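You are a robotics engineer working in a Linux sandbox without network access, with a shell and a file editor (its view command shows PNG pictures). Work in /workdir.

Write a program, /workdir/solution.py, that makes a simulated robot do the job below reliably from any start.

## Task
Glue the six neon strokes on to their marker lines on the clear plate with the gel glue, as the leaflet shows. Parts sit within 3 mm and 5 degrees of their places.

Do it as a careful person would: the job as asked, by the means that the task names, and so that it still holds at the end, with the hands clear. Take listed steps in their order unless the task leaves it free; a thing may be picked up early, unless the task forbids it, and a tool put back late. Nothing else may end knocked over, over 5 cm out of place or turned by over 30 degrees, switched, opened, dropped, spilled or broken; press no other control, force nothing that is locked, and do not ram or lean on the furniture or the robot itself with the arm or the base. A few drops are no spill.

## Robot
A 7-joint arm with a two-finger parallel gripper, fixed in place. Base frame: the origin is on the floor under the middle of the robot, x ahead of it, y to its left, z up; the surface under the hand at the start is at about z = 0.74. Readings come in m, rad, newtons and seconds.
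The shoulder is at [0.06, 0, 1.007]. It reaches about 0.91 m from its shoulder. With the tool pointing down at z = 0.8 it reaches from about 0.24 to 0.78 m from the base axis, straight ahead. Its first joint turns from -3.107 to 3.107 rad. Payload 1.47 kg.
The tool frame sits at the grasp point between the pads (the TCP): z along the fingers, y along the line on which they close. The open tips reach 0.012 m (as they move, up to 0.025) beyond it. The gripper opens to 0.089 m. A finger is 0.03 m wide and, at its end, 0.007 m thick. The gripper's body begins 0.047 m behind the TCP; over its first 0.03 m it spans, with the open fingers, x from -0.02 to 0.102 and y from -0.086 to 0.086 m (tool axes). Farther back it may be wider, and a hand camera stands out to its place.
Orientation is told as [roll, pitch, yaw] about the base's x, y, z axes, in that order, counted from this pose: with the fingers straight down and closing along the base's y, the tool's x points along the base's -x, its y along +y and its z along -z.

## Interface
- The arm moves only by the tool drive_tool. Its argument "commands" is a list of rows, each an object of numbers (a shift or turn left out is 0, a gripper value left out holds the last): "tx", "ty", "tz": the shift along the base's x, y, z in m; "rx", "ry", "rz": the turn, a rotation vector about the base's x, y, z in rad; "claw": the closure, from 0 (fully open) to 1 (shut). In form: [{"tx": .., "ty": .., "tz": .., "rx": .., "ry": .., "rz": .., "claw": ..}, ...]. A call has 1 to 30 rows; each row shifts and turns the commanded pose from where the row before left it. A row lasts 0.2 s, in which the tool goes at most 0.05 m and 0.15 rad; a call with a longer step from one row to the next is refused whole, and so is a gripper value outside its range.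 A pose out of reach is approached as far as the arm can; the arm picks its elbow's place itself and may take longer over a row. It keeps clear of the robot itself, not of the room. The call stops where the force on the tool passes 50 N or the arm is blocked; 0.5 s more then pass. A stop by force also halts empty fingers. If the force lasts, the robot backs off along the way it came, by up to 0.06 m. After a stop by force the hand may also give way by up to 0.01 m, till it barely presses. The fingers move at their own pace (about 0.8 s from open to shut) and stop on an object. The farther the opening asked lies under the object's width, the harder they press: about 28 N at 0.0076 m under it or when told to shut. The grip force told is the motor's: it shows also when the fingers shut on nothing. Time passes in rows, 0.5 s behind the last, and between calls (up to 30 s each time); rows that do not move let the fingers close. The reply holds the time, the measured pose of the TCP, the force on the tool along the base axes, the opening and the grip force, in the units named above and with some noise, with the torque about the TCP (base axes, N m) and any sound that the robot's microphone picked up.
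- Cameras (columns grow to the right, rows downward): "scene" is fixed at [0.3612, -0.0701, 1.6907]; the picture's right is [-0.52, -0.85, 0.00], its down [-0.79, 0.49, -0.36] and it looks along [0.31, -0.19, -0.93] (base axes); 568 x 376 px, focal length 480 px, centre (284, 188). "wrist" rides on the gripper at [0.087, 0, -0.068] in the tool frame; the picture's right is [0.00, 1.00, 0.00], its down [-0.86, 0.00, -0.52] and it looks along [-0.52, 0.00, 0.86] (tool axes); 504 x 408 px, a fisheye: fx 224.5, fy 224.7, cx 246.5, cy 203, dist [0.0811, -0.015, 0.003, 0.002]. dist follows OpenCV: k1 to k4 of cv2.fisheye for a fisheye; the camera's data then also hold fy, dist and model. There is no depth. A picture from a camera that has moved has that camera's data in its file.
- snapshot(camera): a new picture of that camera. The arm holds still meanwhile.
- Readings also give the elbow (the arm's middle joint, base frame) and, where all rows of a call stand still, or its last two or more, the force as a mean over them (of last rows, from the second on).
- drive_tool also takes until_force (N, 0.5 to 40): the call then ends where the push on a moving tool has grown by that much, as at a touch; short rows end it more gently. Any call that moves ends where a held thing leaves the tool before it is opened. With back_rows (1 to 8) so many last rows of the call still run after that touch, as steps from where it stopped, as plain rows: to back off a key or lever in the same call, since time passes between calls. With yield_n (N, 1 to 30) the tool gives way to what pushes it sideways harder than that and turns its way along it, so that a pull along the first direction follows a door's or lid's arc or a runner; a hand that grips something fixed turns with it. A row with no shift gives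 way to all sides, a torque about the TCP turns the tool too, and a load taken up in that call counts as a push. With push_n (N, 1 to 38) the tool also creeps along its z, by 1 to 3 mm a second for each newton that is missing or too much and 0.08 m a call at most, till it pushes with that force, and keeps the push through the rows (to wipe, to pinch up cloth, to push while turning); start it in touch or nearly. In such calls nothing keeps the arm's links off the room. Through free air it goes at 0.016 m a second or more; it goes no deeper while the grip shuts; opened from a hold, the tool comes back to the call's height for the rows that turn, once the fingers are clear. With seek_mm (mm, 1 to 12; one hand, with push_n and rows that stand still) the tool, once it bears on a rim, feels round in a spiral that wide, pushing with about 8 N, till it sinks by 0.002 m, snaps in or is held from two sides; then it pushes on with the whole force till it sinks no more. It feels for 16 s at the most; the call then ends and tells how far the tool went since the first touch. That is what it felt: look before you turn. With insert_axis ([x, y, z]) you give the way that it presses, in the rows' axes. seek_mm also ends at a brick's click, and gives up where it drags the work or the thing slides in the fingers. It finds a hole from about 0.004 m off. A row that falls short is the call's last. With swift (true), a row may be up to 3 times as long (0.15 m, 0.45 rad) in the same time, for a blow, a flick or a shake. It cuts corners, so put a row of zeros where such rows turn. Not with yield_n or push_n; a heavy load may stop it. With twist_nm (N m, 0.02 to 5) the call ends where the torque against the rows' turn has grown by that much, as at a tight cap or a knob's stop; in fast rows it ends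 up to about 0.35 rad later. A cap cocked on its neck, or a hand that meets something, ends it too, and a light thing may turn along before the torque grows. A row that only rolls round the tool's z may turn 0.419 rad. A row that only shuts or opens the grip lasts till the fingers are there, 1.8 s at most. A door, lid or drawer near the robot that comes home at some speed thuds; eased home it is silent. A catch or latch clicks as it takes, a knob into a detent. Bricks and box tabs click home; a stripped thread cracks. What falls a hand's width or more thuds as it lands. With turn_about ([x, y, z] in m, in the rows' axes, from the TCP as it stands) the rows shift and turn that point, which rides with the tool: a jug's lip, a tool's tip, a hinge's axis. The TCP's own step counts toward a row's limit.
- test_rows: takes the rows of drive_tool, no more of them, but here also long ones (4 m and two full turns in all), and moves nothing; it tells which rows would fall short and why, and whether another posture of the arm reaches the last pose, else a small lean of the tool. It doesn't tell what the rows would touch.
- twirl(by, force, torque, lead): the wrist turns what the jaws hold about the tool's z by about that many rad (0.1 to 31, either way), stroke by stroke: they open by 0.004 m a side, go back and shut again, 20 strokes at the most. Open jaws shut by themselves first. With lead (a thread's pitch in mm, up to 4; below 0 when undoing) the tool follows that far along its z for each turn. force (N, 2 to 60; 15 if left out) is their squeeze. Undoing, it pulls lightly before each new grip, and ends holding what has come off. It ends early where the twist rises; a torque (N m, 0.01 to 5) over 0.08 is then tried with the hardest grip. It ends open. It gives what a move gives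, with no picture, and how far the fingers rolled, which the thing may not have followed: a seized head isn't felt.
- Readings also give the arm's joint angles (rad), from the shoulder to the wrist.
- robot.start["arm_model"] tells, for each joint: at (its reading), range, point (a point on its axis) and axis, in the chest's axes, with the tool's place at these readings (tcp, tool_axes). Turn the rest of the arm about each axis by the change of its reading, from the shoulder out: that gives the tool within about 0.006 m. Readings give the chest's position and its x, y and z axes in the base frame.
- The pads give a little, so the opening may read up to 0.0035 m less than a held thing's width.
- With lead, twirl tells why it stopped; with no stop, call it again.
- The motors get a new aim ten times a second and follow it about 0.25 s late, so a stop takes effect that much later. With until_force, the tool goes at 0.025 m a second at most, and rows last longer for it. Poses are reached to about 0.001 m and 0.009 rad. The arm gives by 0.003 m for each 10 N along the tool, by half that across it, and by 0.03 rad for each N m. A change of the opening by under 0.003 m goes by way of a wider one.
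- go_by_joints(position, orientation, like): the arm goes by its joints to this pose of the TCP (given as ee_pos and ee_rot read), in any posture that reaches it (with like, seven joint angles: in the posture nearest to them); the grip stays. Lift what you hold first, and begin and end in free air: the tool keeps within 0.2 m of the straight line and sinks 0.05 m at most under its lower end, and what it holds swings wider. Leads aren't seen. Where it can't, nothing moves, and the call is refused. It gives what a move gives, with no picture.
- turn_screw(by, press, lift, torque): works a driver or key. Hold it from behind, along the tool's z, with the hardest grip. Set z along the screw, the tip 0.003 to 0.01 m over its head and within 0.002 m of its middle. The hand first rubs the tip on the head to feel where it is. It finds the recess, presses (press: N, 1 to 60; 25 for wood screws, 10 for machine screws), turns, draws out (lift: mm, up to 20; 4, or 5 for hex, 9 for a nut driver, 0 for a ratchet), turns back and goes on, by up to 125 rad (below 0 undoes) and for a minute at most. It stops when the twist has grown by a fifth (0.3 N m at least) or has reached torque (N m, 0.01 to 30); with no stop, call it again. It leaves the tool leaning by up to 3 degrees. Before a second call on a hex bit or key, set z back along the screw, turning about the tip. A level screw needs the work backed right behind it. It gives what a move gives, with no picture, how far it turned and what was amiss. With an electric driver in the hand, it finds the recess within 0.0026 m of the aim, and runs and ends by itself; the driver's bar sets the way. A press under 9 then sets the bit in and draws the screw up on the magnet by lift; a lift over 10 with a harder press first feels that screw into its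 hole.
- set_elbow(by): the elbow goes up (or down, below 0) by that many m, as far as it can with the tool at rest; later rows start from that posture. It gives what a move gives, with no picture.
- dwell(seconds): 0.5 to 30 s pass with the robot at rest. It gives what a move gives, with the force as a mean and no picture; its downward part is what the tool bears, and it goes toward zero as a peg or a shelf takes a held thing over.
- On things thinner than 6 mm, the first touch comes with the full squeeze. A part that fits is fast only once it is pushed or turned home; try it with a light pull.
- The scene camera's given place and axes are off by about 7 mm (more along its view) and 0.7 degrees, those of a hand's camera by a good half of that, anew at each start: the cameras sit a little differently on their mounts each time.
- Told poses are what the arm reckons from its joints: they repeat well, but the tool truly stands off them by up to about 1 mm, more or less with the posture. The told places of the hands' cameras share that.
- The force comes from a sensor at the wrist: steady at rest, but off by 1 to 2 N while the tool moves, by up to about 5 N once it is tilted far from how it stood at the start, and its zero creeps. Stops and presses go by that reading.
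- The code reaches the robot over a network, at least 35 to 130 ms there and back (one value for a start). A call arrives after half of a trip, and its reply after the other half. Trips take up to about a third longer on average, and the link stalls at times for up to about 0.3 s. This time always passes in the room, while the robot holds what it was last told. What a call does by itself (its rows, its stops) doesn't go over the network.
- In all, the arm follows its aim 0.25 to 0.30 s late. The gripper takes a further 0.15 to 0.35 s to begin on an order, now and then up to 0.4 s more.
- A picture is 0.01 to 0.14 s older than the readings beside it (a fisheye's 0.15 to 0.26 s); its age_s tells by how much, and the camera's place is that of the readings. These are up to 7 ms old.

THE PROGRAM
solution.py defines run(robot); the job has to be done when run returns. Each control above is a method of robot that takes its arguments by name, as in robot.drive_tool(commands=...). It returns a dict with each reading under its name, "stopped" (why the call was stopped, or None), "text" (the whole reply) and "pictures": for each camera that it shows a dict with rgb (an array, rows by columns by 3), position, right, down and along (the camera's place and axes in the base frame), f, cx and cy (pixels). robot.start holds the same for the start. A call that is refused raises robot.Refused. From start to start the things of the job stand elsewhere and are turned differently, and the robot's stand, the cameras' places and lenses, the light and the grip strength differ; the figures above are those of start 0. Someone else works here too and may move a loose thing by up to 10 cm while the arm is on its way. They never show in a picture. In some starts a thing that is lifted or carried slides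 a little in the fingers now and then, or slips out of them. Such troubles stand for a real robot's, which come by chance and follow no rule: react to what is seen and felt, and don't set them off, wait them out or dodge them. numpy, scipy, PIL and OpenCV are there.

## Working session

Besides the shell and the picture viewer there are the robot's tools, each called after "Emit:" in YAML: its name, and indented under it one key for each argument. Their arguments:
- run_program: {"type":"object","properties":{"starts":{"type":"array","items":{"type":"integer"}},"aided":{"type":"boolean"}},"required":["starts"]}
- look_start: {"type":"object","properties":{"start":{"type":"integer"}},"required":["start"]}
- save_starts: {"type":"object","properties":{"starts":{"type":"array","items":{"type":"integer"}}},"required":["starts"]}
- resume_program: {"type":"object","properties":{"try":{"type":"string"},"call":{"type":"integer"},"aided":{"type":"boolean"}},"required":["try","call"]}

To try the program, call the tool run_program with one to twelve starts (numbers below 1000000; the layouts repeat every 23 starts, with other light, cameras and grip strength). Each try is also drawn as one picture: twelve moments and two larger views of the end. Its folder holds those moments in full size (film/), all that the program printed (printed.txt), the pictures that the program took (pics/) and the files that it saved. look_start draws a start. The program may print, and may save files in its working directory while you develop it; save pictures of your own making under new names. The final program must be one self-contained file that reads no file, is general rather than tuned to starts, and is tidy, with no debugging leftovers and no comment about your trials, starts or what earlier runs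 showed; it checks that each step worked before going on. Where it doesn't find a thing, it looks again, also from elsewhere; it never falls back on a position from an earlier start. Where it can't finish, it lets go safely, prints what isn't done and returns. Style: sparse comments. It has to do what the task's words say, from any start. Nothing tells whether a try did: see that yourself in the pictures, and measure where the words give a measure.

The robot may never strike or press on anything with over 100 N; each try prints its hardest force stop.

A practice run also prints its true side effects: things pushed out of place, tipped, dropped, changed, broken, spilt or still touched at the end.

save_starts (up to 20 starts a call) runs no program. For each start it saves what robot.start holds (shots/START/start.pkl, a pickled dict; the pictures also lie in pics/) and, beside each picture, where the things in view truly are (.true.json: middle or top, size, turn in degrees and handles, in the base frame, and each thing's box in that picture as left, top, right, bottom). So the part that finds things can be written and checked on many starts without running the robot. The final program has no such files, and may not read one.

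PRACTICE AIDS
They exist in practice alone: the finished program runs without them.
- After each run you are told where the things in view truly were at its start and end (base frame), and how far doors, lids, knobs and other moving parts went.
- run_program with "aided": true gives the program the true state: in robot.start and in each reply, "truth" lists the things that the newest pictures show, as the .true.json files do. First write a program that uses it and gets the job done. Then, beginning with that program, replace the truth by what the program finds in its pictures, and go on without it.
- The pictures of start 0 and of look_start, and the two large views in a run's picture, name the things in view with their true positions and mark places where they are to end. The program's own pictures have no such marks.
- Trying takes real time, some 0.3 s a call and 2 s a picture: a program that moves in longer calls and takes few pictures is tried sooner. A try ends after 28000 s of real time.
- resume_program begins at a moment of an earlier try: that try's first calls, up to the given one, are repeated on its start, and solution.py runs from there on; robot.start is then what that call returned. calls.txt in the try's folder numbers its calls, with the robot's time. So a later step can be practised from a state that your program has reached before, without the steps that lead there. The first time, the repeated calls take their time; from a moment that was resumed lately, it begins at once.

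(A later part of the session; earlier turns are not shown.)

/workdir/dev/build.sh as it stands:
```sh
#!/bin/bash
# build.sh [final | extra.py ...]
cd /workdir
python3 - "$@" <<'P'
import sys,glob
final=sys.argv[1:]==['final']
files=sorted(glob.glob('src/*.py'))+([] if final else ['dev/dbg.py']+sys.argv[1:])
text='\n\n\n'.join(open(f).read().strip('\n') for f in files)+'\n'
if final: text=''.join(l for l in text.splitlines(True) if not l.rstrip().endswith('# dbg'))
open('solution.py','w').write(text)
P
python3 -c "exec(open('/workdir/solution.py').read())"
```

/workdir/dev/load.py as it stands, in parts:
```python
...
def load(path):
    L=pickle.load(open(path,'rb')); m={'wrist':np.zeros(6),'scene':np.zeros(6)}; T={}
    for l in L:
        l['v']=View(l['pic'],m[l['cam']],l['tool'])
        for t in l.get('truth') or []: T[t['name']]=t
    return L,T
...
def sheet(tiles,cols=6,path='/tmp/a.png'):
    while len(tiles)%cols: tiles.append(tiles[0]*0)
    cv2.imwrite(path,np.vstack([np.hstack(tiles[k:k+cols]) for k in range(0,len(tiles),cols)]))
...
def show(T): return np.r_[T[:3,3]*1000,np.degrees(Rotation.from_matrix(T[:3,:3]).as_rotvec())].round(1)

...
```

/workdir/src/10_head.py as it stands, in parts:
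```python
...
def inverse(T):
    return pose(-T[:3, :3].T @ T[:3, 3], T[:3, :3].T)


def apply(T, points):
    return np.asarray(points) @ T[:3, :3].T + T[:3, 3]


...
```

```bash
cd /workdir; cat src/70_job.py; cat dev/dbg.py
```

```text
# ---------------------------------------------------------------- the job

WET_TIME, SET_TIME = 55.0, 16.5
HOVER = 0.06
# winding, lean, and the hand's place from the plate: ahead, to the left, up
WIDE_VIEWS = [(0.3, 0.0, -0.17, -0.17, 0.25), (0.3, 0.0, -0.17, 0.19, 0.25), (0.3, 0.3, -0.03, 0.28, 0.22),
              (0.3, 0.3, -0.03, 0.0, 0.22), (0.3, 0.3, -0.05, -0.26, 0.22)]
CLOSE_VIEWS = [(0.4, 0.35, -0.03, -0.01, 0.12), (0.4, -0.2, 0.02, 0.01, 0.09), (2.0, 0.0, -0.01, 0.02, 0.09),
               (3.3, 0.0, -0.03, 0.0, 0.11), (4.6, 0.0, 0.0, -0.02, 0.09)]


def viewpoint(plate, winding, lean, *offset):
    p = plate[:3, 3] + offset
    return within_reach(hand(p, bearing(p) + winding, lean))


def offset_between(A, B):
    d = change(A, B)
    return norm(d[:3]), norm(d[3:])


class Job:
    def __init__(self, robot):
        self.arm = Arm(robot)
        self.room = None
        self.glued = []
        self.held = None
        self.in_hand = None
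        self.dot_rounds = dict.fromkeys(STROKES, 0)

    @property
    def loose(self):
        return [s for s in STROKES if s not in self.glued]

    # ------------------------------------------------------------ getting about

    def route(self, goal, opening):
        """The lowest clear way to the goal."""
        points = hand_points(round(max(opening, self.arm.opening), 3))
        if self.held:
            points = np.vstack([points, apply(self.in_hand, self.held.hull)])
        for height, pull in ((0.065, 0), (0.1, 0), (0.1, 0.05), (0.15, 0.03), (0.15, 0.09), (0.22, 0.16)):
            across = sweep(self.arm.polar, to_polar(goal), self.room.table + height, pull)
            way = in_steps([self.arm.aim, *across, goal], 0.045)
            gaps = [self.room.clearance(apply(T, points), [self.held]) for T in way]
            ends = np.minimum(gaps[0] + 2 * MM * np.arange(len(way)), gaps[-1] + 2 * MM * np.arange(len(way))[::-1])
            if np.all(gaps >= np.minimum(ends, 8 * MM) - 1e-6):
                break
        return way

    def travel(self, goal, opening=None):
        way = self.route(goal, opening or 0)
        if not self.arm.can_follow(way):
            dbg("cannot follow", self.arm.reading["joint angles"])  # dbg
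            self.refold(to_polar(goal))
            way = self.route(goal, opening or 0)
        self.arm.move(way, opening=opening, rest=1)

    def refold(self, towards):
        """Go up and back, and from there by the joints into the plain posture."""
        here = self.arm.polar
        high = np.array([0.45, here[1], 1.0, 0, 0, np.clip(here[5], 0.3, 2 * np.pi - 0.3)])
        self.arm.follow(self.route(from_polar(high), 0))
        high[[1, 5]] = towards[[1, 5]]
        self.arm.refold(from_polar(high))

    def pictures(self, plate, places):
        views = []
        for place in places:
            goal = viewpoint(plate, *place)
            if self.room:
                self.travel(goal, 0.0)
            else:
                self.arm.move(sweep(self.arm.polar, to_polar(goal), 0.9, 0) + [goal], opening=0.0, rest=2)
            views.append(self.arm.look())
        return views

    # ------------------------------------------------------------ looking round

    def spot_plate(self):
        arm = self.arm
        spots = [spot_plate(arm.view(p, name)) for name, p in arm.robot.start["pictures"].items()]
        for b in (0.0, 0.6, -0.6):
            if max(spots)[0] > 0.6:
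                break
            arm.refold(from_polar([0.45, b, 1.05, 0, 0, 0.4]))
            arm.wait(0.5)
            spots += [spot_plate(arm.look(name)) for name in arm.mounts]
        score, x, y, yaw = max(spots)
        if score < 0.5:
            raise Trouble("the marked plate is not to be seen")
        return flat_pose(x, y, TABLE_Z + PLATE_RISE, yaw)

    def feel_level(self, plate):
        """The plate's height, by a touch of the shut fingers on a bare part of it."""
        spot = apply(plate, (0.065, -0.045, finger_reach(0) + 8 * MM))
        goal = hand(spot, bearing(spot) + 4.6)
        self.arm.move(sweep(self.arm.polar, to_polar(goal), spot[2] + 0.03, 0) + [goal], rest=1)
        if not self.arm.feel(shifted(goal, -0.02 * UP), step=1.5 * MM):
            raise Trouble("the plate was not felt")
        force = self.arm.wait(0.5)
        level = self.arm.tool[2, 3] - finger_reach(0)
        dbg("level", round(level, 4), "fit", round(plate[2, 3], 4), force)  # dbg
        self.arm.rise(0.07)
        return level

    def survey(self):
        plate = self.spot_plate()
        self.arm.refold(from_polar([0.42, bearing(plate[:3, 3]), 1.0, 0, 0, 0.3]))
        views = self.pictures(plate, WIDE_VIEWS + CLOSE_VIEWS)
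        plate = calibrate(views, plate, False)
        plate[2, 3] = self.feel_level(plate)
        plate = calibrate(views, plate, True)
        holder = find(BOTTLE_IN_HOLDER, views, plate[2, 3] - PLATE_RISE + HOLDER_FLOOR)
        if holder is None:
            raise Trouble("the glue bottle is not to be seen")
        self.room = Room(plate, holder, find_leaflets(views, plate), bare_table(views))
        self.find_strokes(views)
        dbg_survey(self, views)  # dbg

    def find_strokes(self, views):
        for stroke in self.loose:
            T = find(stroke, views, self.room.table)
            self.room.strokes.pop(stroke, None)
            if T is not None:
                self.room.strokes[stroke] = T
        self.room.note_clutter()

    def search(self, stroke):
        """Look the table over until the stroke is found."""
        for turn_by, aside in ((0, 0), (0.5, 0.07), (-0.6, -0.07)):
            views = self.pictures(self.room.plate, [(w + turn_by, lean, x, y + aside, z)
                                                    for w, lean, x, y, z in WIDE_VIEWS])
            self.room.bare |= bare_table(views)
            self.find_strokes(views)
            if stroke in self.room.strokes:
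                return
        raise Trouble(f"the {stroke.name} is not to be seen")

    def trim_plate(self, view):
        plate, marks = track_plate(view, self.room.plate, self.loose)
        dbg("plate", marks, show(inverse(self.room.plate) @ plate)[[0, 1, 5]])  # dbg
        if marks >= 8:
            self.room.plate = plate
            for stroke in self.glued:
                self.room.strokes[stroke] = plate @ stroke.home

    def others(self, stroke):
        return [(s, T) for s, T in self.room.strokes.items() if s is not stroke]

    # ------------------------------------------------------------ holding things

    def grasp(self, thing, width, in_hand):
        self.arm.fingers(width - 7 * MM)
        if not -4 * MM < self.arm.opening - width < 3 * MM:
            self.arm.fingers(width + 0.012)
            raise Trouble(f"the fingers did not close on the {thing.name}")
        self.held, self.in_hand, self.width = thing, in_hand, width

    def release(self, opening):
        self.arm.fingers(opening)
        self.held = None

    def check_hold(self):
        """Look at how the held thing sits in the fingers now; gives the picture."""
        thing, view = self.held, self.arm.look()
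        if self.arm.opening < self.width - 4.5 * MM:
            self.held = None
            raise Trouble(f"the {thing.name} slipped out of the fingers")
        start = view.tool @ self.in_hand
        axes = start[:3, :3].T @ view.tool[:3, :3]
        for spread, enough in ((SEATED, 0.8), (SLID, 0.5)):
            score, T = refit(thing, view, start, spread, self.others(thing), axes)
            dbg("hold", thing.name, round(score, 2), show(inverse(view.tool) @ T @ inverse(self.in_hand)), round(self.arm.opening, 4), dbg_err(thing, T))  # dbg
            if score > enough:
                self.in_hand = inverse(view.tool) @ T
                return view
        raise Trouble(f"the {thing.name} does not show in the fingers")

    # ------------------------------------------------------------ the glue

    def take_bottle(self, grip, winding):
        arm, room = self.arm, self.room
        goal = bottle_at(room.holder[:3, 3], winding) @ grip
        self.travel(goal @ pose((0, 0, -HOVER)), 0.05)
        score, holder = refit(BOTTLE_IN_HOLDER, arm.look(), room.holder, (0.01, 0.01, 0, 0, 0, 0))
        dbg("holder", round(score, 2), show(inverse(room.holder) @ holder)[:2], dbg_err(BOTTLE, holder))  # dbg
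        if score < 0.6:
            raise Trouble("the glue bottle is not in its holder")
        room.holder = holder
        standing = bottle_at(holder[:3, 3], winding)
        arm.move([standing @ grip], 0.02)
        arm.settle((0, 0, 0), (standing @ grip)[:3, 3])
        self.grasp(BOTTLE, 2 * BOTTLE.RADIUS, inverse(grip))
        room.holder = pose(apply(arm.tool, self.in_hand[:3, 3]))
        dbg("gripped", arm.reading["wrist_force"])  # dbg
        arm.rise(BOTTLE_LIFT)

    def nozzle_at(self, tip, winding):
        return bottle_at(tip, winding) @ inverse(self.in_hand)

    def return_bottle(self, winding):
        arm, floor = self.arm, self.room.holder[:3, 3]
        self.travel(self.nozzle_at(floor + BOTTLE_LIFT * UP, winding))
        self.check_hold()
        arm.move([self.nozzle_at(floor + h * UP, winding) for h in (BOTTLE_LIFT, 0.021)], 0.02)
        arm.feel(self.nozzle_at(floor - 2 * MM * UP, winding), force=3, step=5 * MM)
        short = apply(arm.tool, self.in_hand[:3, 3])[2] - floor[2]
        dbg("returned", round(short * 1000, 1), arm.reading["wrist_force"])  # dbg
        if short > 6 * MM:
            arm.rise(BOTTLE_LIFT - short)
            raise Trouble("the bottle did not go into its holder")
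        self.release(0.05)
        arm.move([arm.aim @ pose((0, 0, -HOVER))], 0.03)

    def dot_glue(self, stroke, next_winding):
        """Dot the stroke's line and put the bottle back; gives the time of the first dot."""
        arm, room = self.arm, self.room
        runs = stroke.dots + (0, 4, -4)[self.dot_rounds[stroke] % 3] * MM
        self.dot_rounds[stroke] += 1

        def dots():
            return apply(room.plate @ stroke.home, at_height(stroke.along(runs)[0], 0))

        grip, winding = min(islice(bottle_ways(room, dots()), 4), default=(None, None),
                            key=lambda way: abs(way[1] % (2 * np.pi) - next_winding) + 10 * abs(way[1]))
        if grip is None:
            raise Trouble("the glue bottle is out of reach")
        self.winding = winding
        self.take_bottle(grip, winding)
        self.travel(self.nozzle_at(dots()[0] + 0.03 * UP, winding))
        self.trim_plate(self.check_hold())
        first = None
        for dot in dots():
            over = self.nozzle_at(dot + 0.025 * UP, winding)
            arm.move([shifted(arm.aim, (over[2, 3] - arm.aim[2, 3]) * UP), over, shifted(over, -0.02 * UP)], 0.025)
            first = first or arm.time
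            if not arm.feel(shifted(over, -0.033 * UP)):
                raise Trouble("the nozzle did not touch the plate")
            dbg("dot", show(inverse(pose(dot)) @ arm.tool @ self.in_hand)[:3], arm.reading["wrist_force"])  # dbg
        arm.move([shifted(arm.aim, 0.03 * UP), self.nozzle_at(dots().mean(0) + 0.05 * UP, winding)], 0.025, rest=1)
        view = self.check_hold()
        seen = sum(dot_shows(view, room.plate, stroke, s) for s in runs)
        dbg("dots seen", seen, "of", len(runs))  # dbg
        self.return_bottle(winding)
        if seen < len(runs) - 1:
            raise Trouble("the glue dots do not show on the line")
        return first

    # ------------------------------------------------------------ the strokes

    def approach(self, stroke, choose):
        """Hover over the stroke and see just where it stands; gives what choose makes of its pose."""
        room = self.room
        for _ in range(4):
            if stroke not in room.strokes:
                self.search(stroke)
            T = room.strokes[stroke]
            grip, aim = choose(T)
            self.travel(within_reach(shifted(grip.taking(T), HOVER * UP)), grip.spread)
            view = self.arm.look()
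            score, seen = refit(stroke, view, T, ON_LEVEL, self.others(stroke))
            dbg("over", stroke.name, round(score, 2), show(inverse(T) @ seen)[[0, 1, 5]], dbg_err(stroke, seen), "cost", round(grip.cost, 2))  # dbg
            if score < 0.75:
                seen = find(stroke, [view], room.table)
            if seen is None:
                del room.strokes[stroke]
                continue
            room.strokes[stroke] = seen
            distance, angle = offset_between(T, seen)
            if score >= 0.75 and distance < 0.01 and angle < 0.15 and grip.can_take(room, seen):
                return grip, aim
        raise Trouble(f"the {stroke.name} could not be approached")

    def take(self, grip):
        arm, stroke = self.arm, grip.stroke
        T = self.room.strokes[stroke]
        goal = grip.taking(T)
        near = shifted(goal, 0.016 * UP)
        arm.move([shifted(goal, LIFT * UP), near], 0.02)
        arm.settle((0, 0, 0), near[:3, 3])
        if arm.feel(shifted(arm.aim, -0.016 * UP), force=3, step=4 * MM):
            arm.rise(LIFT)
            raise Trouble(f"the fingers met something at the {stroke.name}")
        in_hand = inverse(grip.holding(T))
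        if not grip.roll:
            missed = (inverse(goal) @ arm.tool)[:3, 3] * [1, 0, 1]
            in_hand = shifted(in_hand, -missed)
        self.grasp(stroke, grip.width, in_hand)
        dbg("took", show(inverse(goal) @ arm.tool), arm.reading["wrist_force"])  # dbg
        del self.room.strokes[stroke]
        arm.rise(LIFT)

    def lower(self, T):
        """Stand the held stroke at T and let go of it; gives the pose it is seen in."""
        arm, stroke = self.arm, self.held
        goal = T @ inverse(self.in_hand)
        if not self.room.clearance(apply(goal, hand_points(round(self.width + 0.003, 3))), [stroke]) > -1.5 * MM:
            raise Trouble(f"the {stroke.name} sits too badly in the fingers")
        arm.move([shifted(goal, max(arm.aim[2, 3] - goal[2, 3], 4 * MM) * UP), shifted(goal, 4 * MM * UP)], 0.02)
        arm.settle(self.in_hand[:3, 3], T[:3, 3] + 4 * MM * UP)
        if not arm.feel(shifted(arm.aim, -9 * MM * UP), step=1.5 * MM):
            raise Trouble(f"the {stroke.name} did not touch down")
        dbg("down", show(inverse(T) @ arm.tool @ self.in_hand), arm.reading["wrist_force"])  # dbg
        self.release(self.width + 0.005)
        self.room.strokes[stroke] = T
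        view = arm.look()
        score, seen = refit(stroke, view, T, (0.003, 0.003, 0, 0, 0, 0.1), self.others(stroke))
        dbg("stands", round(score, 2), show(inverse(T) @ seen)[[0, 1, 5]], dbg_err(stroke, seen))  # dbg
        self.room.strokes[stroke] = seen
        return view, seen

    def carry(self, T):
        self.travel(shifted(T @ inverse(self.in_hand), LIFT * UP))
        return self.check_hold()

    def lay_ready(self, stroke, ways):
        """Look the stroke over and, if it cannot go to its line as it lies, lay it somewhere better."""
        def choose(T):
            way = direct_way(self.room, ways, T)
            return (way[0], None) if way else staging_way(self.room, stroke, ways, T)

        for _ in range(3):
            grip, rest = self.approach(stroke, choose)
            if rest is None:
                return grip
            self.take(grip)
            self.carry(rest)
            self.lower(rest)
            self.arm.rise(LIFT)
        raise Trouble(f"the {stroke.name} could not be laid ready")

    def holds_fast(self, stroke, free_force):
        """Pull lightly: a glued stroke brings the plate's weight with it."""
        arm = self.arm
        self.grasp(stroke, self.width, inverse(arm.tool) @ self.room.strokes[stroke])
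        arm.rise(3 * MM)
        pull = free_force[2] - arm.wait(0.5)[2]
        dbg("pull", round(pull, 2))  # dbg
        if pull > 0.7:
            arm.rise(-3 * MM)
            self.release(self.width + 0.005)
        return pull > 0.7

    def mount(self, stroke):
        arm, room = self.arm, self.room
        ways = placing_ways(room, stroke)

        def choose(T):
            way = direct_way(room, ways, T)
            if way is None:
                raise Trouble(f"the {stroke.name} no longer lies ready")
            return way

        if abs(arm.reading["joint angles"][2]) > 0.5:
            self.refold(arm.polar)
        self.lay_ready(stroke, ways)
        dry_at = self.dot_glue(stroke, arm.polar[5]) + WET_TIME
        grip, home = self.approach(stroke, choose)
        self.take(grip)
        self.trim_plate(self.carry(room.plate @ home))
        dbg("glue age", round(arm.time - dry_at + WET_TIME, 1))  # dbg
        if arm.time > dry_at - 4:
            raise Trouble("the glue is too old")
        view, seen = self.lower(room.plate @ home)
        free_force = arm.wait(SET_TIME)
        if not self.holds_fast(stroke, free_force):
            arm.rise(LIFT)
            raise Trouble(f"the {stroke.name} did not stick")
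        self.glued.append(stroke)
        arm.rise(LIFT)

    def work(self):
        self.survey()
        for stroke in STROKES:
            dbg("====", stroke.name)  # dbg
            self.mount(stroke)
        self.refold(self.arm.polar)


def run(robot):
    job = Job(robot)
    dbg_start(job)  # dbg
    try:
        job.work()
    except Trouble as trouble:
        print("not done:", trouble)
        job.arm.look()  # dbg
        job.arm.look("scene")  # dbg
    dbg_end(job)  # dbg
import pickle
DBG = dict(log=[], out=[], truth={}, job=None)
TN = dict(zip([s.name for s in STROKES] + ['glue bottle'], ['blue neon vee', 'long blue neon stroke', 'short green neon stroke', 'long green neon stroke', 'orange neon curl', 'pink neon hook', 'gel glue bottle']))
np.set_printoptions(precision=2, suppress=True, linewidth=170)
def show(T): return np.r_[T[:3, 3] * 1000, np.degrees(Rotation.from_matrix(T[:3, :3]).as_rotvec())].round(1)
def dbg(*a):
    line = f"{DBG['job'].arm.time:6.1f} p{len(DBG['log']) - 1} " + ' '.join(map(str, a))
    DBG['out'].append(line); open('out.txt', 'a').write(line + '\n')
def dbg_start(job): DBG.update(job=job, log=[], out=[], truth={})
def dbg_look(arm, camera):
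    r = arm.robot.snapshot(camera=camera); job = DBG['job']
    DBG['truth'] = {t['name']: t for t in r.get('truth') or []}
    DBG['log'].append(dict(cam=camera, pic=r['pictures'][camera], tool=arm.tool, opening=arm.opening, truth=r.get('truth'), time=arm.time, mount=arm.mounts['wrist'].copy(),
        held=job.held and job.held.name, in_hand=job.in_hand, plate=job.room and job.room.plate, strokes=job.room and {s.name: T for s, T in job.room.strokes.items()}))
    return arm.view(r['pictures'][camera], camera)
def dbg_err(thing, T):
    t = DBG['truth'].get(TN[thing.name])
    if not t: return ''
    if thing is BOTTLE: return f"err {((apply(T, (0, 0, .0485)) - t['centre']) * 1000).round(1)} tilt {t['tilt']}"
    k = thing.skin([0.0])[:, :2]; c = apply(T, np.r_[(k.min(0) + k.max(0)) / 2, .008])
    dy = np.degrees(wrap(yaw_of(T) - np.radians(t['yaw']))); dy = (dy + 90) % 180 - 90 if thing.straight else dy
    return f"err {((c - t['centre']) * 1000).round(1)} {dy:.0f} tilt {t['tilt']}"
def dbg_survey(job, views):
    dbg('survey', show(job.room.plate), 'found', len(job.room.strokes), 'leaflets', [show(l)[[0, 1, 5]].tolist() for l in job.room.leaflets], 'mount', job.arm.mounts['wrist'] * 1000)
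def dbg_end(job):
    pickle.dump(DBG['log'], open('log.pkl', 'wb'))
```

```bash
cd /workdir; cat dev/load.py; cat dev/mont.py; python3 -c "
import pickle,glob
f=sorted(glob.glob('shots/*/start.pkl'))[0]
s=pickle.load(open(f,'rb')); print({k:(v if k not in('pictures','arm_model','truth','text') else '...') for k,v in s.items()})
"; grep -n "mean" dev/base.py dev/exp_bond*.py | head; dev/build.sh; wc -l solution.py
```

```text
import glob,pickle,numpy as np
for f in sorted(glob.glob('/workdir/src/*.py')): exec(compile(open(f).read(),f,'exec'))
np.set_printoptions(precision=2,suppress=True,linewidth=170)
def load(path):
    L=pickle.load(open(path,'rb')); m={'wrist':np.zeros(6),'scene':np.zeros(6)}; T={}
    for l in L:
        l['v']=View(l['pic'],m[l['cam']],l['tool'])
        for t in l.get('truth') or []: T[t['name']]=t
    return L,T
TN=dict(zip([s.name for s in STROKES],['blue neon vee','long blue neon stroke','short green neon stroke','long green neon stroke','orange neon curl','pink neon hook']))
def true_pose(s,t):
    c=np.array(t.get('middle',t.get('centre'))); yaw=np.radians(t['turn'] if 'turn' in t else t['yaw'])
    k=s.skin([0.0])[:,:2]; bb=(k.min(0)+k.max(0))/2
    return flat_pose(c[0],c[1],c[2]-0.008,yaw)@pose(at_height(-bb,0))
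def survey(n):
    L,T=load(glob.glob(f'/workdir/runs/01[56]_start{n}/log.pkl')[0])
    W=[l['v'] for l in L if l['cam']=='wrist']
    p=T['marked clear plate']; c=p.get('middle',p.get('centre'))
    P=calibrate(W,flat_pose(c[0],c[1],.747,-np.pi/2),True)
    return L,T,P
def tile(v,s,S,extra=(),size=250,outline=None):
    px=v.project(apply(S,s.core)); c=(px.min(0)+px.max(0))/2; h=max((px.max(0)-px.min(0)).max()/2+24,22); k=size/2/h
    M=np.array([[k,0,size/2-k*c[0]],[0,k,size/2-k*c[1]]]); im=cv2.warpAffine(v.rgb[...,::-1].copy(),M,(size,size),flags=cv2.INTER_CUBIC)
    g=np.stack(np.meshgrid(np.arange(size),np.arange(size)),-1).reshape(-1,2); g=(g-M[:,2])/k
    for X,col in [(S,(0,0,255))]+[(e,(0,255,255)) for e in extra]:
        m=(s.gaps(apply(inverse(X),v.camera[:3,3]),v.rays(g)@X[:3,:3])<0).reshape(size,size).astype(np.uint8)
        cv2.drawContours(im,cv2.findContours(m,cv2.RETR_LIST,cv2.CHAIN_APPROX_NONE)[0],-1,col,1)
    if outline is not None:
        for q in outline: cv2.circle(im,tuple(np.int32(q*k+M[:,2]+.5)),1,(255,255,255),-1)
    return im[::-1,::-1].copy()
def sheet(tiles,cols=6,path='/tmp/a.png'):
    while len(tiles)%cols: tiles.append(tiles[0]*0)
    cv2.imwrite(path,np.vstack([np.hstack(tiles[k:k+cols]) for k in range(0,len(tiles),cols)]))
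import json
from PIL import Image
def picview(f,mount,C):
    d=json.load(open(f[:-4]+'.json')); d['rgb']=np.array(Image.open(f).convert('RGB')); v=View(d,mount,None); v.tool=v.told@inverse(C); return v
def show(T): return np.r_[T[:3,3]*1000,np.degrees(Rotation.from_matrix(T[:3,:3]).as_rotvec())].round(1)

def make_room(n):
    L,T,P=survey(n); W=[l['v'] for l in L if l['cam']=='wrist']
    R=Room(P,find(BOTTLE_IN_HOLDER,W,.752),find_leaflets(W,P),bare_table(W))
    for s in STROKES: R.strokes[s]=true_pose(s,T[TN[s.name]])
    R.note_clutter(); return R
import sys,glob
from PIL import Image, ImageDraw
# mont.py rundir cols scale idx... [crop=l,t,r,b]
d=sys.argv[1]; cols=int(sys.argv[2]); sc=float(sys.argv[3]); crop=None; idx=[]
for a in sys.argv[4:]:
    if a.startswith('crop='): crop=tuple(map(int,a[5:].split(',')))
    else: idx.append(int(a))
f=sorted(glob.glob(d+'/pics/*wrist.png'))
ims=[]
for k in idx:
    im=Image.open(f[k]).rotate(180)
    if crop: im=im.crop(crop)
    im=im.resize((int(im.width*sc),int(im.height*sc)),Image.LANCZOS); ImageDraw.Draw(im).text((3,3),f'{k} '+f[k][-13:-10],fill='red'); ims.append(im)
w,h=ims[0].size
W=Image.new('RGB',(w*cols,h*((len(ims)+cols-1)//cols)))
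for i,im in enumerate(ims): W.paste(im,(i%cols*w,i//cols*h))
W.save('/tmp/a.png'); print(len(f))
{'stopped': None, 'text': '...', 'time_s': 0.0, 'ee_pos': [0.4793, -0.2358, 0.9968], 'ee_rot': [0.0, 0.0, 0.002], 'wrist_force': [0.0, 0.0, 0.0], 'torque': [0.0, 0.0, 0.0], 'opening': 0.0888, 'gripper_force': 0.1, 'joint angles': [-0.494, 0.019, -0.019, 1.934, 0.0, 1.189, 2.627], 'elbow': [0.1109, -0.0278, 1.2991], 'chest position': [-0.0, 0.0001, 1.0072], 'chest axes': [[1.0, 0.0004, 0.0], [-0.0004, 1.0, 0.0], [0.0, 0.0, 1.0]], 'pictures': '...', 'arm_model': '...'}
1392 solution.py
```

Emit:
run_program:
  starts: [2]
  aided: true

```text
start 2: the program ran to its end; ended at 104 s after 72 calls; force stops 0; side effects: cocktail bowl is still touched; picture: runs/017_start2/film.png
truly, at the start (base frame, m): blue neon vee middle [0.683, 0.091, 0.748], turned 148.0 degrees; long blue neon stroke middle [0.464, 0.025, 0.748], turned -80.0 degrees; short green neon stroke middle [0.465, -0.401, 0.748], turned -41.0 degrees; long green neon stroke middle [0.713, -0.223, 0.748], turned 76.0 degrees; orange neon curl middle [0.705, -0.02, 0.748], turned 92.0 degrees; pink neon hook middle [0.608, -0.427, 0.748], turned 27.0 degrees; marked clear plate middle [0.57, -0.18, 0.745], turned -90.0 degrees; gel glue bottle middle [0.685, -0.375, 0.8], turned -90.0 degrees
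truly, at the end (base frame, m): blue neon vee middle [0.333, -0.415, 1.239], turned 59.0 degrees; long blue neon stroke middle [0.464, 0.025, 0.748], turned -80.0 degrees; short green neon stroke middle [0.465, -0.401, 0.748], turned -41.0 degrees; long green neon stroke middle [0.713, -0.223, 0.748], turned 76.0 degrees; orange neon curl middle [0.705, -0.02, 0.748], turned 92.0 degrees; pink neon hook middle [0.608, -0.427, 0.748], turned 27.0 degrees
not done: the arm did not get there (out of reach)
```

```bash
cd /workdir/runs/017_start2; cat out.txt; tail -25 calls.txt | cut -c1-260; ls
```

```text
  38.5 p9 level 0.7455 fit 0.7448 [-0.03 -0.01  0.06]
  39.9 p9 survey [ 570.4 -179.3  745.5    0.     0.   -89.9] found 6 leaflets [[754.4, -199.3, 1.0], [750.4, 252.7, -8.0]] mount [ 3.93  0.69  1.3  -3.11 -2.02 -3.56]
  39.9 p9 ==== blue vee
  50.2 p10 over blue vee 0.95 [2.4 1.2 0.5] err [-1.1  0.9 -1.5] 1 tilt 0 cost 0.25
  55.2 p11 holder 0.94 [-0.3 -0.7] err [ 0.7  0.6 -1. ] tilt 0
  59.9 p11 gripped [-0.6, 0.5, 2.1]
  63.7 p12 hold glue bottle 0.85 [ 2.7  0.6  1.9 -0.  -1.3  0.2] 0.0257 err [ 0.3  1.4 -3.2] tilt 0
  63.7 p12 plate 126 [-0.5  0.7  0.1]
  66.7 p12 dot [ 0.6  0.  -1.7] [-0.5, 0.5, 0.6]
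  70.1 p12 dot [-0.8  0.7 -1.9] [-0.3, 0.5, 0.8]
  73.5 p12 dot [ 0.  -0.3 -1.9] [-0.1, 0.4, 0.5]
  75.3 p13 hold glue bottle 0.95 [ 0.1 -0.4 -0.3 -0.  -1.   0. ] 0.0257 err [ 0.1  0.3 -2.9] tilt 2
  75.3 p13 dots seen 3 of 3
  77.7 p14 hold glue bottle 0.97 [ 1.1  0.4 -0.7  0.  -0.8 -0.1] 0.0257 err [ 0.7  1.  -3.3] tilt 3
  80.6 p14 returned -1.5 [-0.2, 0.5, 1.4]
  88.0 p15 over blue vee 1.0 [-0.3  0.1 -0. ] err [-0.9  0.7 -1.5] 1 tilt 0 cost 0.25
  93.6 p15 took [ 0.7  0.5 -0.2  0.1 -0.  -0. ] [0.1, 0.3, 0.2]
  94.6 p15 cannot follow [0.101, 0.648, 0.096, 1.602, -0.072, 0.897, -0.017]
48 75.3 s drive_tool
49 75.3 s snapshot
50 75.5 s test_rows
51 77.7 s drive_tool
52 77.8 s snapshot
53 79.0 s drive_tool
54 80.6 s drive_tool
55 82.0 s drive_tool
56 83.1 s drive_tool
57 83.2 s test_rows
58 88.0 s drive_tool
59 88.0 s snapshot
60 89.5 s drive_tool
61 90.3 s drive_tool
62 91.1 s drive_tool
63 92.5 s drive_tool
64 93.6 s drive_tool
65 94.6 s drive_tool
66 94.7 s test_rows
67 97.3 s drive_tool
68 99.2 s go_by_joints
69 102.6 s drive_tool
70 103.4 s drive_tool
71 103.5 s snapshot
72 103.5 s snapshot
calls.txt
film
film.png
log.pkl
out.txt
pics
printed.txt
solution.py
```

View /workdir/runs/017_start2/film.png

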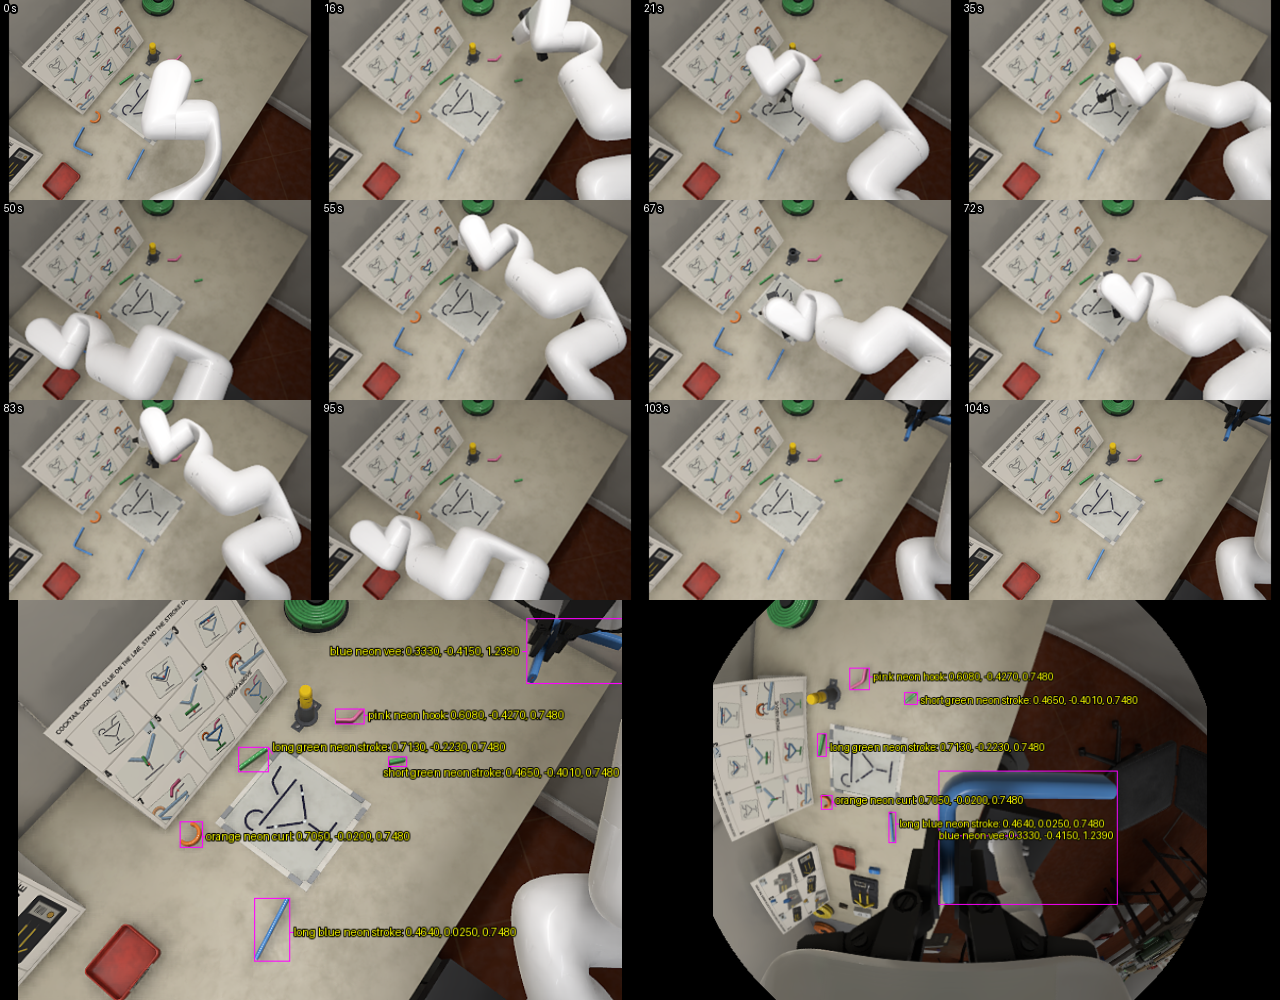

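```bash
cd /workdir; sed -i 's/in_hand = inverse(grip.holding(T))$/in_hand = inverse(grip.holding(T)) @ T/' src/70_job.py; dev/build.sh
```

```text
(no output)
```

Emit:
run_program:
  starts: [2]
  aided: true

```text
start 2: the program ran to its end; ended at 166 s after 110 calls; force stops 0; side effects: gel glue is still touched; picture: runs/018_start2/film.png
truly, at the start (base frame, m): blue neon vee middle [0.683, 0.091, 0.748], turned 148.0 degrees; long blue neon stroke middle [0.464, 0.025, 0.748], turned -80.0 degrees; short green neon stroke middle [0.465, -0.401, 0.748], turned -41.0 degrees; long green neon stroke middle [0.713, -0.223, 0.748], turned 76.0 degrees; orange neon curl middle [0.705, -0.02, 0.748], turned 92.0 degrees; pink neon hook middle [0.608, -0.427, 0.748], turned 27.0 degrees; marked clear plate middle [0.57, -0.18, 0.745], turned -90.0 degrees; gel glue bottle middle [0.685, -0.375, 0.8], turned -90.0 degrees
truly, at the end (base frame, m): blue neon vee middle [0.568, -0.179, 0.755], turned -90.0 degrees; long blue neon stroke middle [0.464, 0.025, 0.748], turned -80.0 degrees; long green neon stroke middle [0.713, -0.223, 0.748], turned 76.0 degrees; orange neon curl middle [0.705, -0.02, 0.748], turned 92.0 degrees; pink neon hook middle [0.608, -0.427, 0.748], turned 27.0 degrees; gel glue bottle middle [0.688, -0.373, 0.862], turned -90.0 degrees; cocktail sign leaflet middle [0.86, -0.204, 0.873], turned -88.0 degrees; marked clear plate middle [0.57, -0.18, 0.745], turned -90.0 degrees; green neon reel middle [0.845, -0.625, 0.758], turned -84.0 degrees
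not done: the bottle did not go into its holder
```

```bash
cd /workdir/runs/018_start2; tail -n +15 out.txt
```

```text
  80.7 p14 returned -1.1 [-0.5, 0.2, 2.5]
  88.0 p15 over blue vee 1.0 [ 0.1 -0.6  0. ] err [-0.8  0.6 -1.6] 1 tilt 0 cost 0.25
  92.1 p15 took [-0.3 -0.5 -0.5  0.  -0.2  0. ] [0.0, 0.1, 0.0]
  97.8 p16 hold blue vee 0.86 [-0.4 -0.2 -0.5 -0.8 -1.1  0.1] 0.0081 err [ 0.9  0.  -0.5] -0 tilt 0
  97.8 p16 plate 83 [ 0.1 -0.3 -0. ]
  97.8 p16 glue age 32.8
 102.1 p16 down [ 0.2  0.5  1.2  0.  -0.3 -0.3] [0.3, -0.2, 0.2]
 103.5 p17 stands 0.92 [ 0.   0.9 -0.4] err [ 1.1 -0.4 -1.6] -0 tilt 1
 123.8 p17 pull 2.19
 127.1 p17 ==== long blue stroke
 134.9 p18 over long blue stroke 0.99 [2.6 1.5 0.1] err [-0.4  1.  -1.6] -0 tilt 0 cost 0.0
 140.0 p19 holder 0.98 [0.3 0. ] err [ 0.2  1.  -0.8] tilt 0
 144.7 p19 gripped [-0.1, 0.5, 0.4]
 148.1 p20 hold glue bottle 0.92 [ 2.7 -0.5  1.2  0.  -0.8 -0.1] 0.026 err [ 0.1 -0.  -3.1] tilt 0
 148.1 p20 plate 72 [-0.  -0.5 -0.1]
 151.2 p20 dot [-0.6  0.2 -1.6] [0.1, 0.5, 0.3]
 154.4 p20 dot [ 0.8 -0.2 -1.7] [0.0, 0.3, 0.4]
 157.6 p20 dot [ 0.   0.1 -1.6] [0.0, 0.4, 0.5]
 159.2 p21 hold glue bottle 0.97 [-0.1  0.4 -0.1  0.1 -0.2 -0.4] 0.026 err [ 0.1  1.  -3.5] tilt 1
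 159.2 p21 dots seen 3 of 3
 161.4 p22 hold glue bottle 0.98 [ 0.7 -0.5 -0.3 -0.2 -1.   0.5] 0.026 err [-0.   0.8 -4.1] tilt 1
 164.2 p22 returned 12.3 [-0.2, 0.4, 0.8]
```

View /workdir/runs/018_start2/film.png

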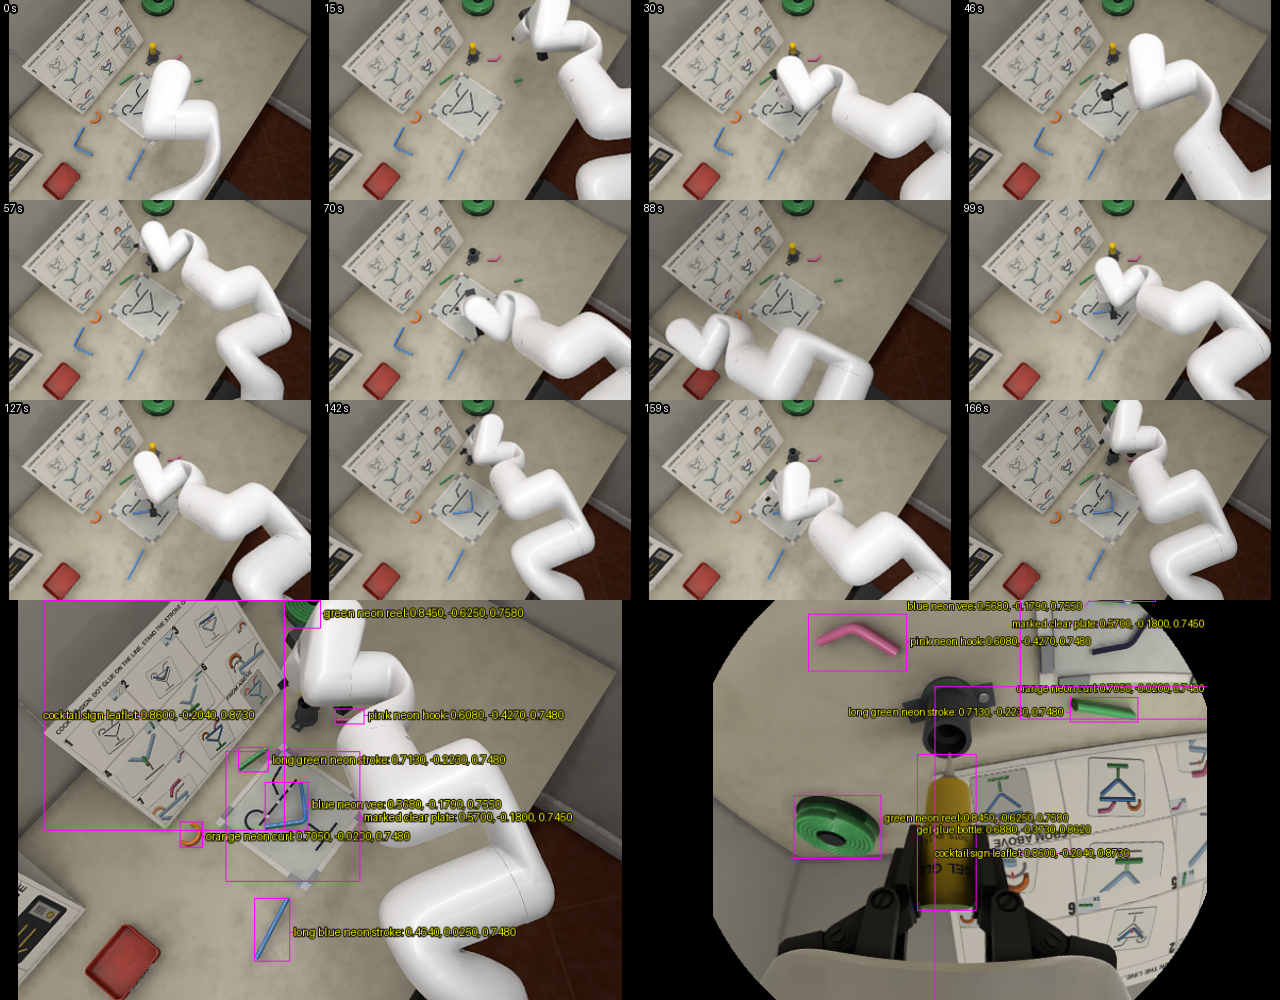

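```bash
cd /workdir; cat > dev/t17.py <<'E'
exec(open('/workdir/dev/load.py').read())
import sys
L=pickle.load(open('runs/018_start2/log.pkl','rb'))
print(L[19]['truth'][0])
tiles=[]
for k in (11,12,13,14,19,20,21,22,23):
    l=L[k]; t={t['name']:t for t in l['truth']}.get('gel glue bottle')
    c=np.array(t['centre']); print(k,'tool',show(l['tool'])[:3],'bottle',c*1000,'in tool',apply(inverse(l['tool']),c)*1000,t['tilt'], None if l['in_hand'] is None else apply(l['in_hand'],(0,0,.0485))*1000)
    im=np.asarray(l['pic']['rgb'])[::-1,::-1,::-1]
    tiles.append(cv2.resize(im[20:330,150:360],None,fx=1.5,fy=1.5,interpolation=cv2.INTER_CUBIC))
sheet(tiles,5)
E
python3 dev/t17.py
```

```text
{'name': 'blue neon vee', 'centre': [0.568, -0.179, 0.755], 'size': [0.122, 0.06, 0.016], 'yaw': -90.0, 'tilt': 1, 'foot_top_z': [0.747, 0.764]}
11 tool [ 671.6 -361.9  890.6] bottle [ 685. -375.  800.] in tool [18.33  0.93 90.68] 0 None
12 tool [ 580.7 -134.7  860.3] bottle [ 581. -135.  826.] in tool [12.91 -0.1  31.78] 0 [13.82  0.   32.7 ]
13 tool [ 570.  -180.   881.5] bottle [ 569. -180.  847.] in tool [13.74 -0.47 31.66] 2 [15.41  0.15 34.54]
14 tool [ 687.1 -375.8  897.1] bottle [ 686. -375.  863.] in tool [13.51 -0.05 31.34] 3 [15.3   0.66 34.63]
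19 tool [ 662.9 -368.7  891.3] bottle [ 686. -375.  800.] in tool [13.79 -0.79 93.37] 0 [ 17.1   21.19 -17.47]
20 tool [ 609.4 -141.4  860.5] bottle [ 608. -142.  826.] in tool [14.9  -0.47 31.15] 0 [13.82  0.   32.7 ]
21 tool [ 611.8 -178.9  881. ] bottle [ 610. -180.  847.] in tool [14.6  -1.2  30.75] 1 [16.06 -0.48 34.08]
22 tool [ 689.  -373.4  896.4] bottle [ 687. -374.  863.] in tool [14.24 -1.28 30.26] 1 [15.83 -0.23 34.02]
23 tool [ 690.  -373.3  895.3] bottle [ 687. -373.  862.] in tool [14.76 -0.49 30.  ] 2 [15.99 -0.49 33.96]
```

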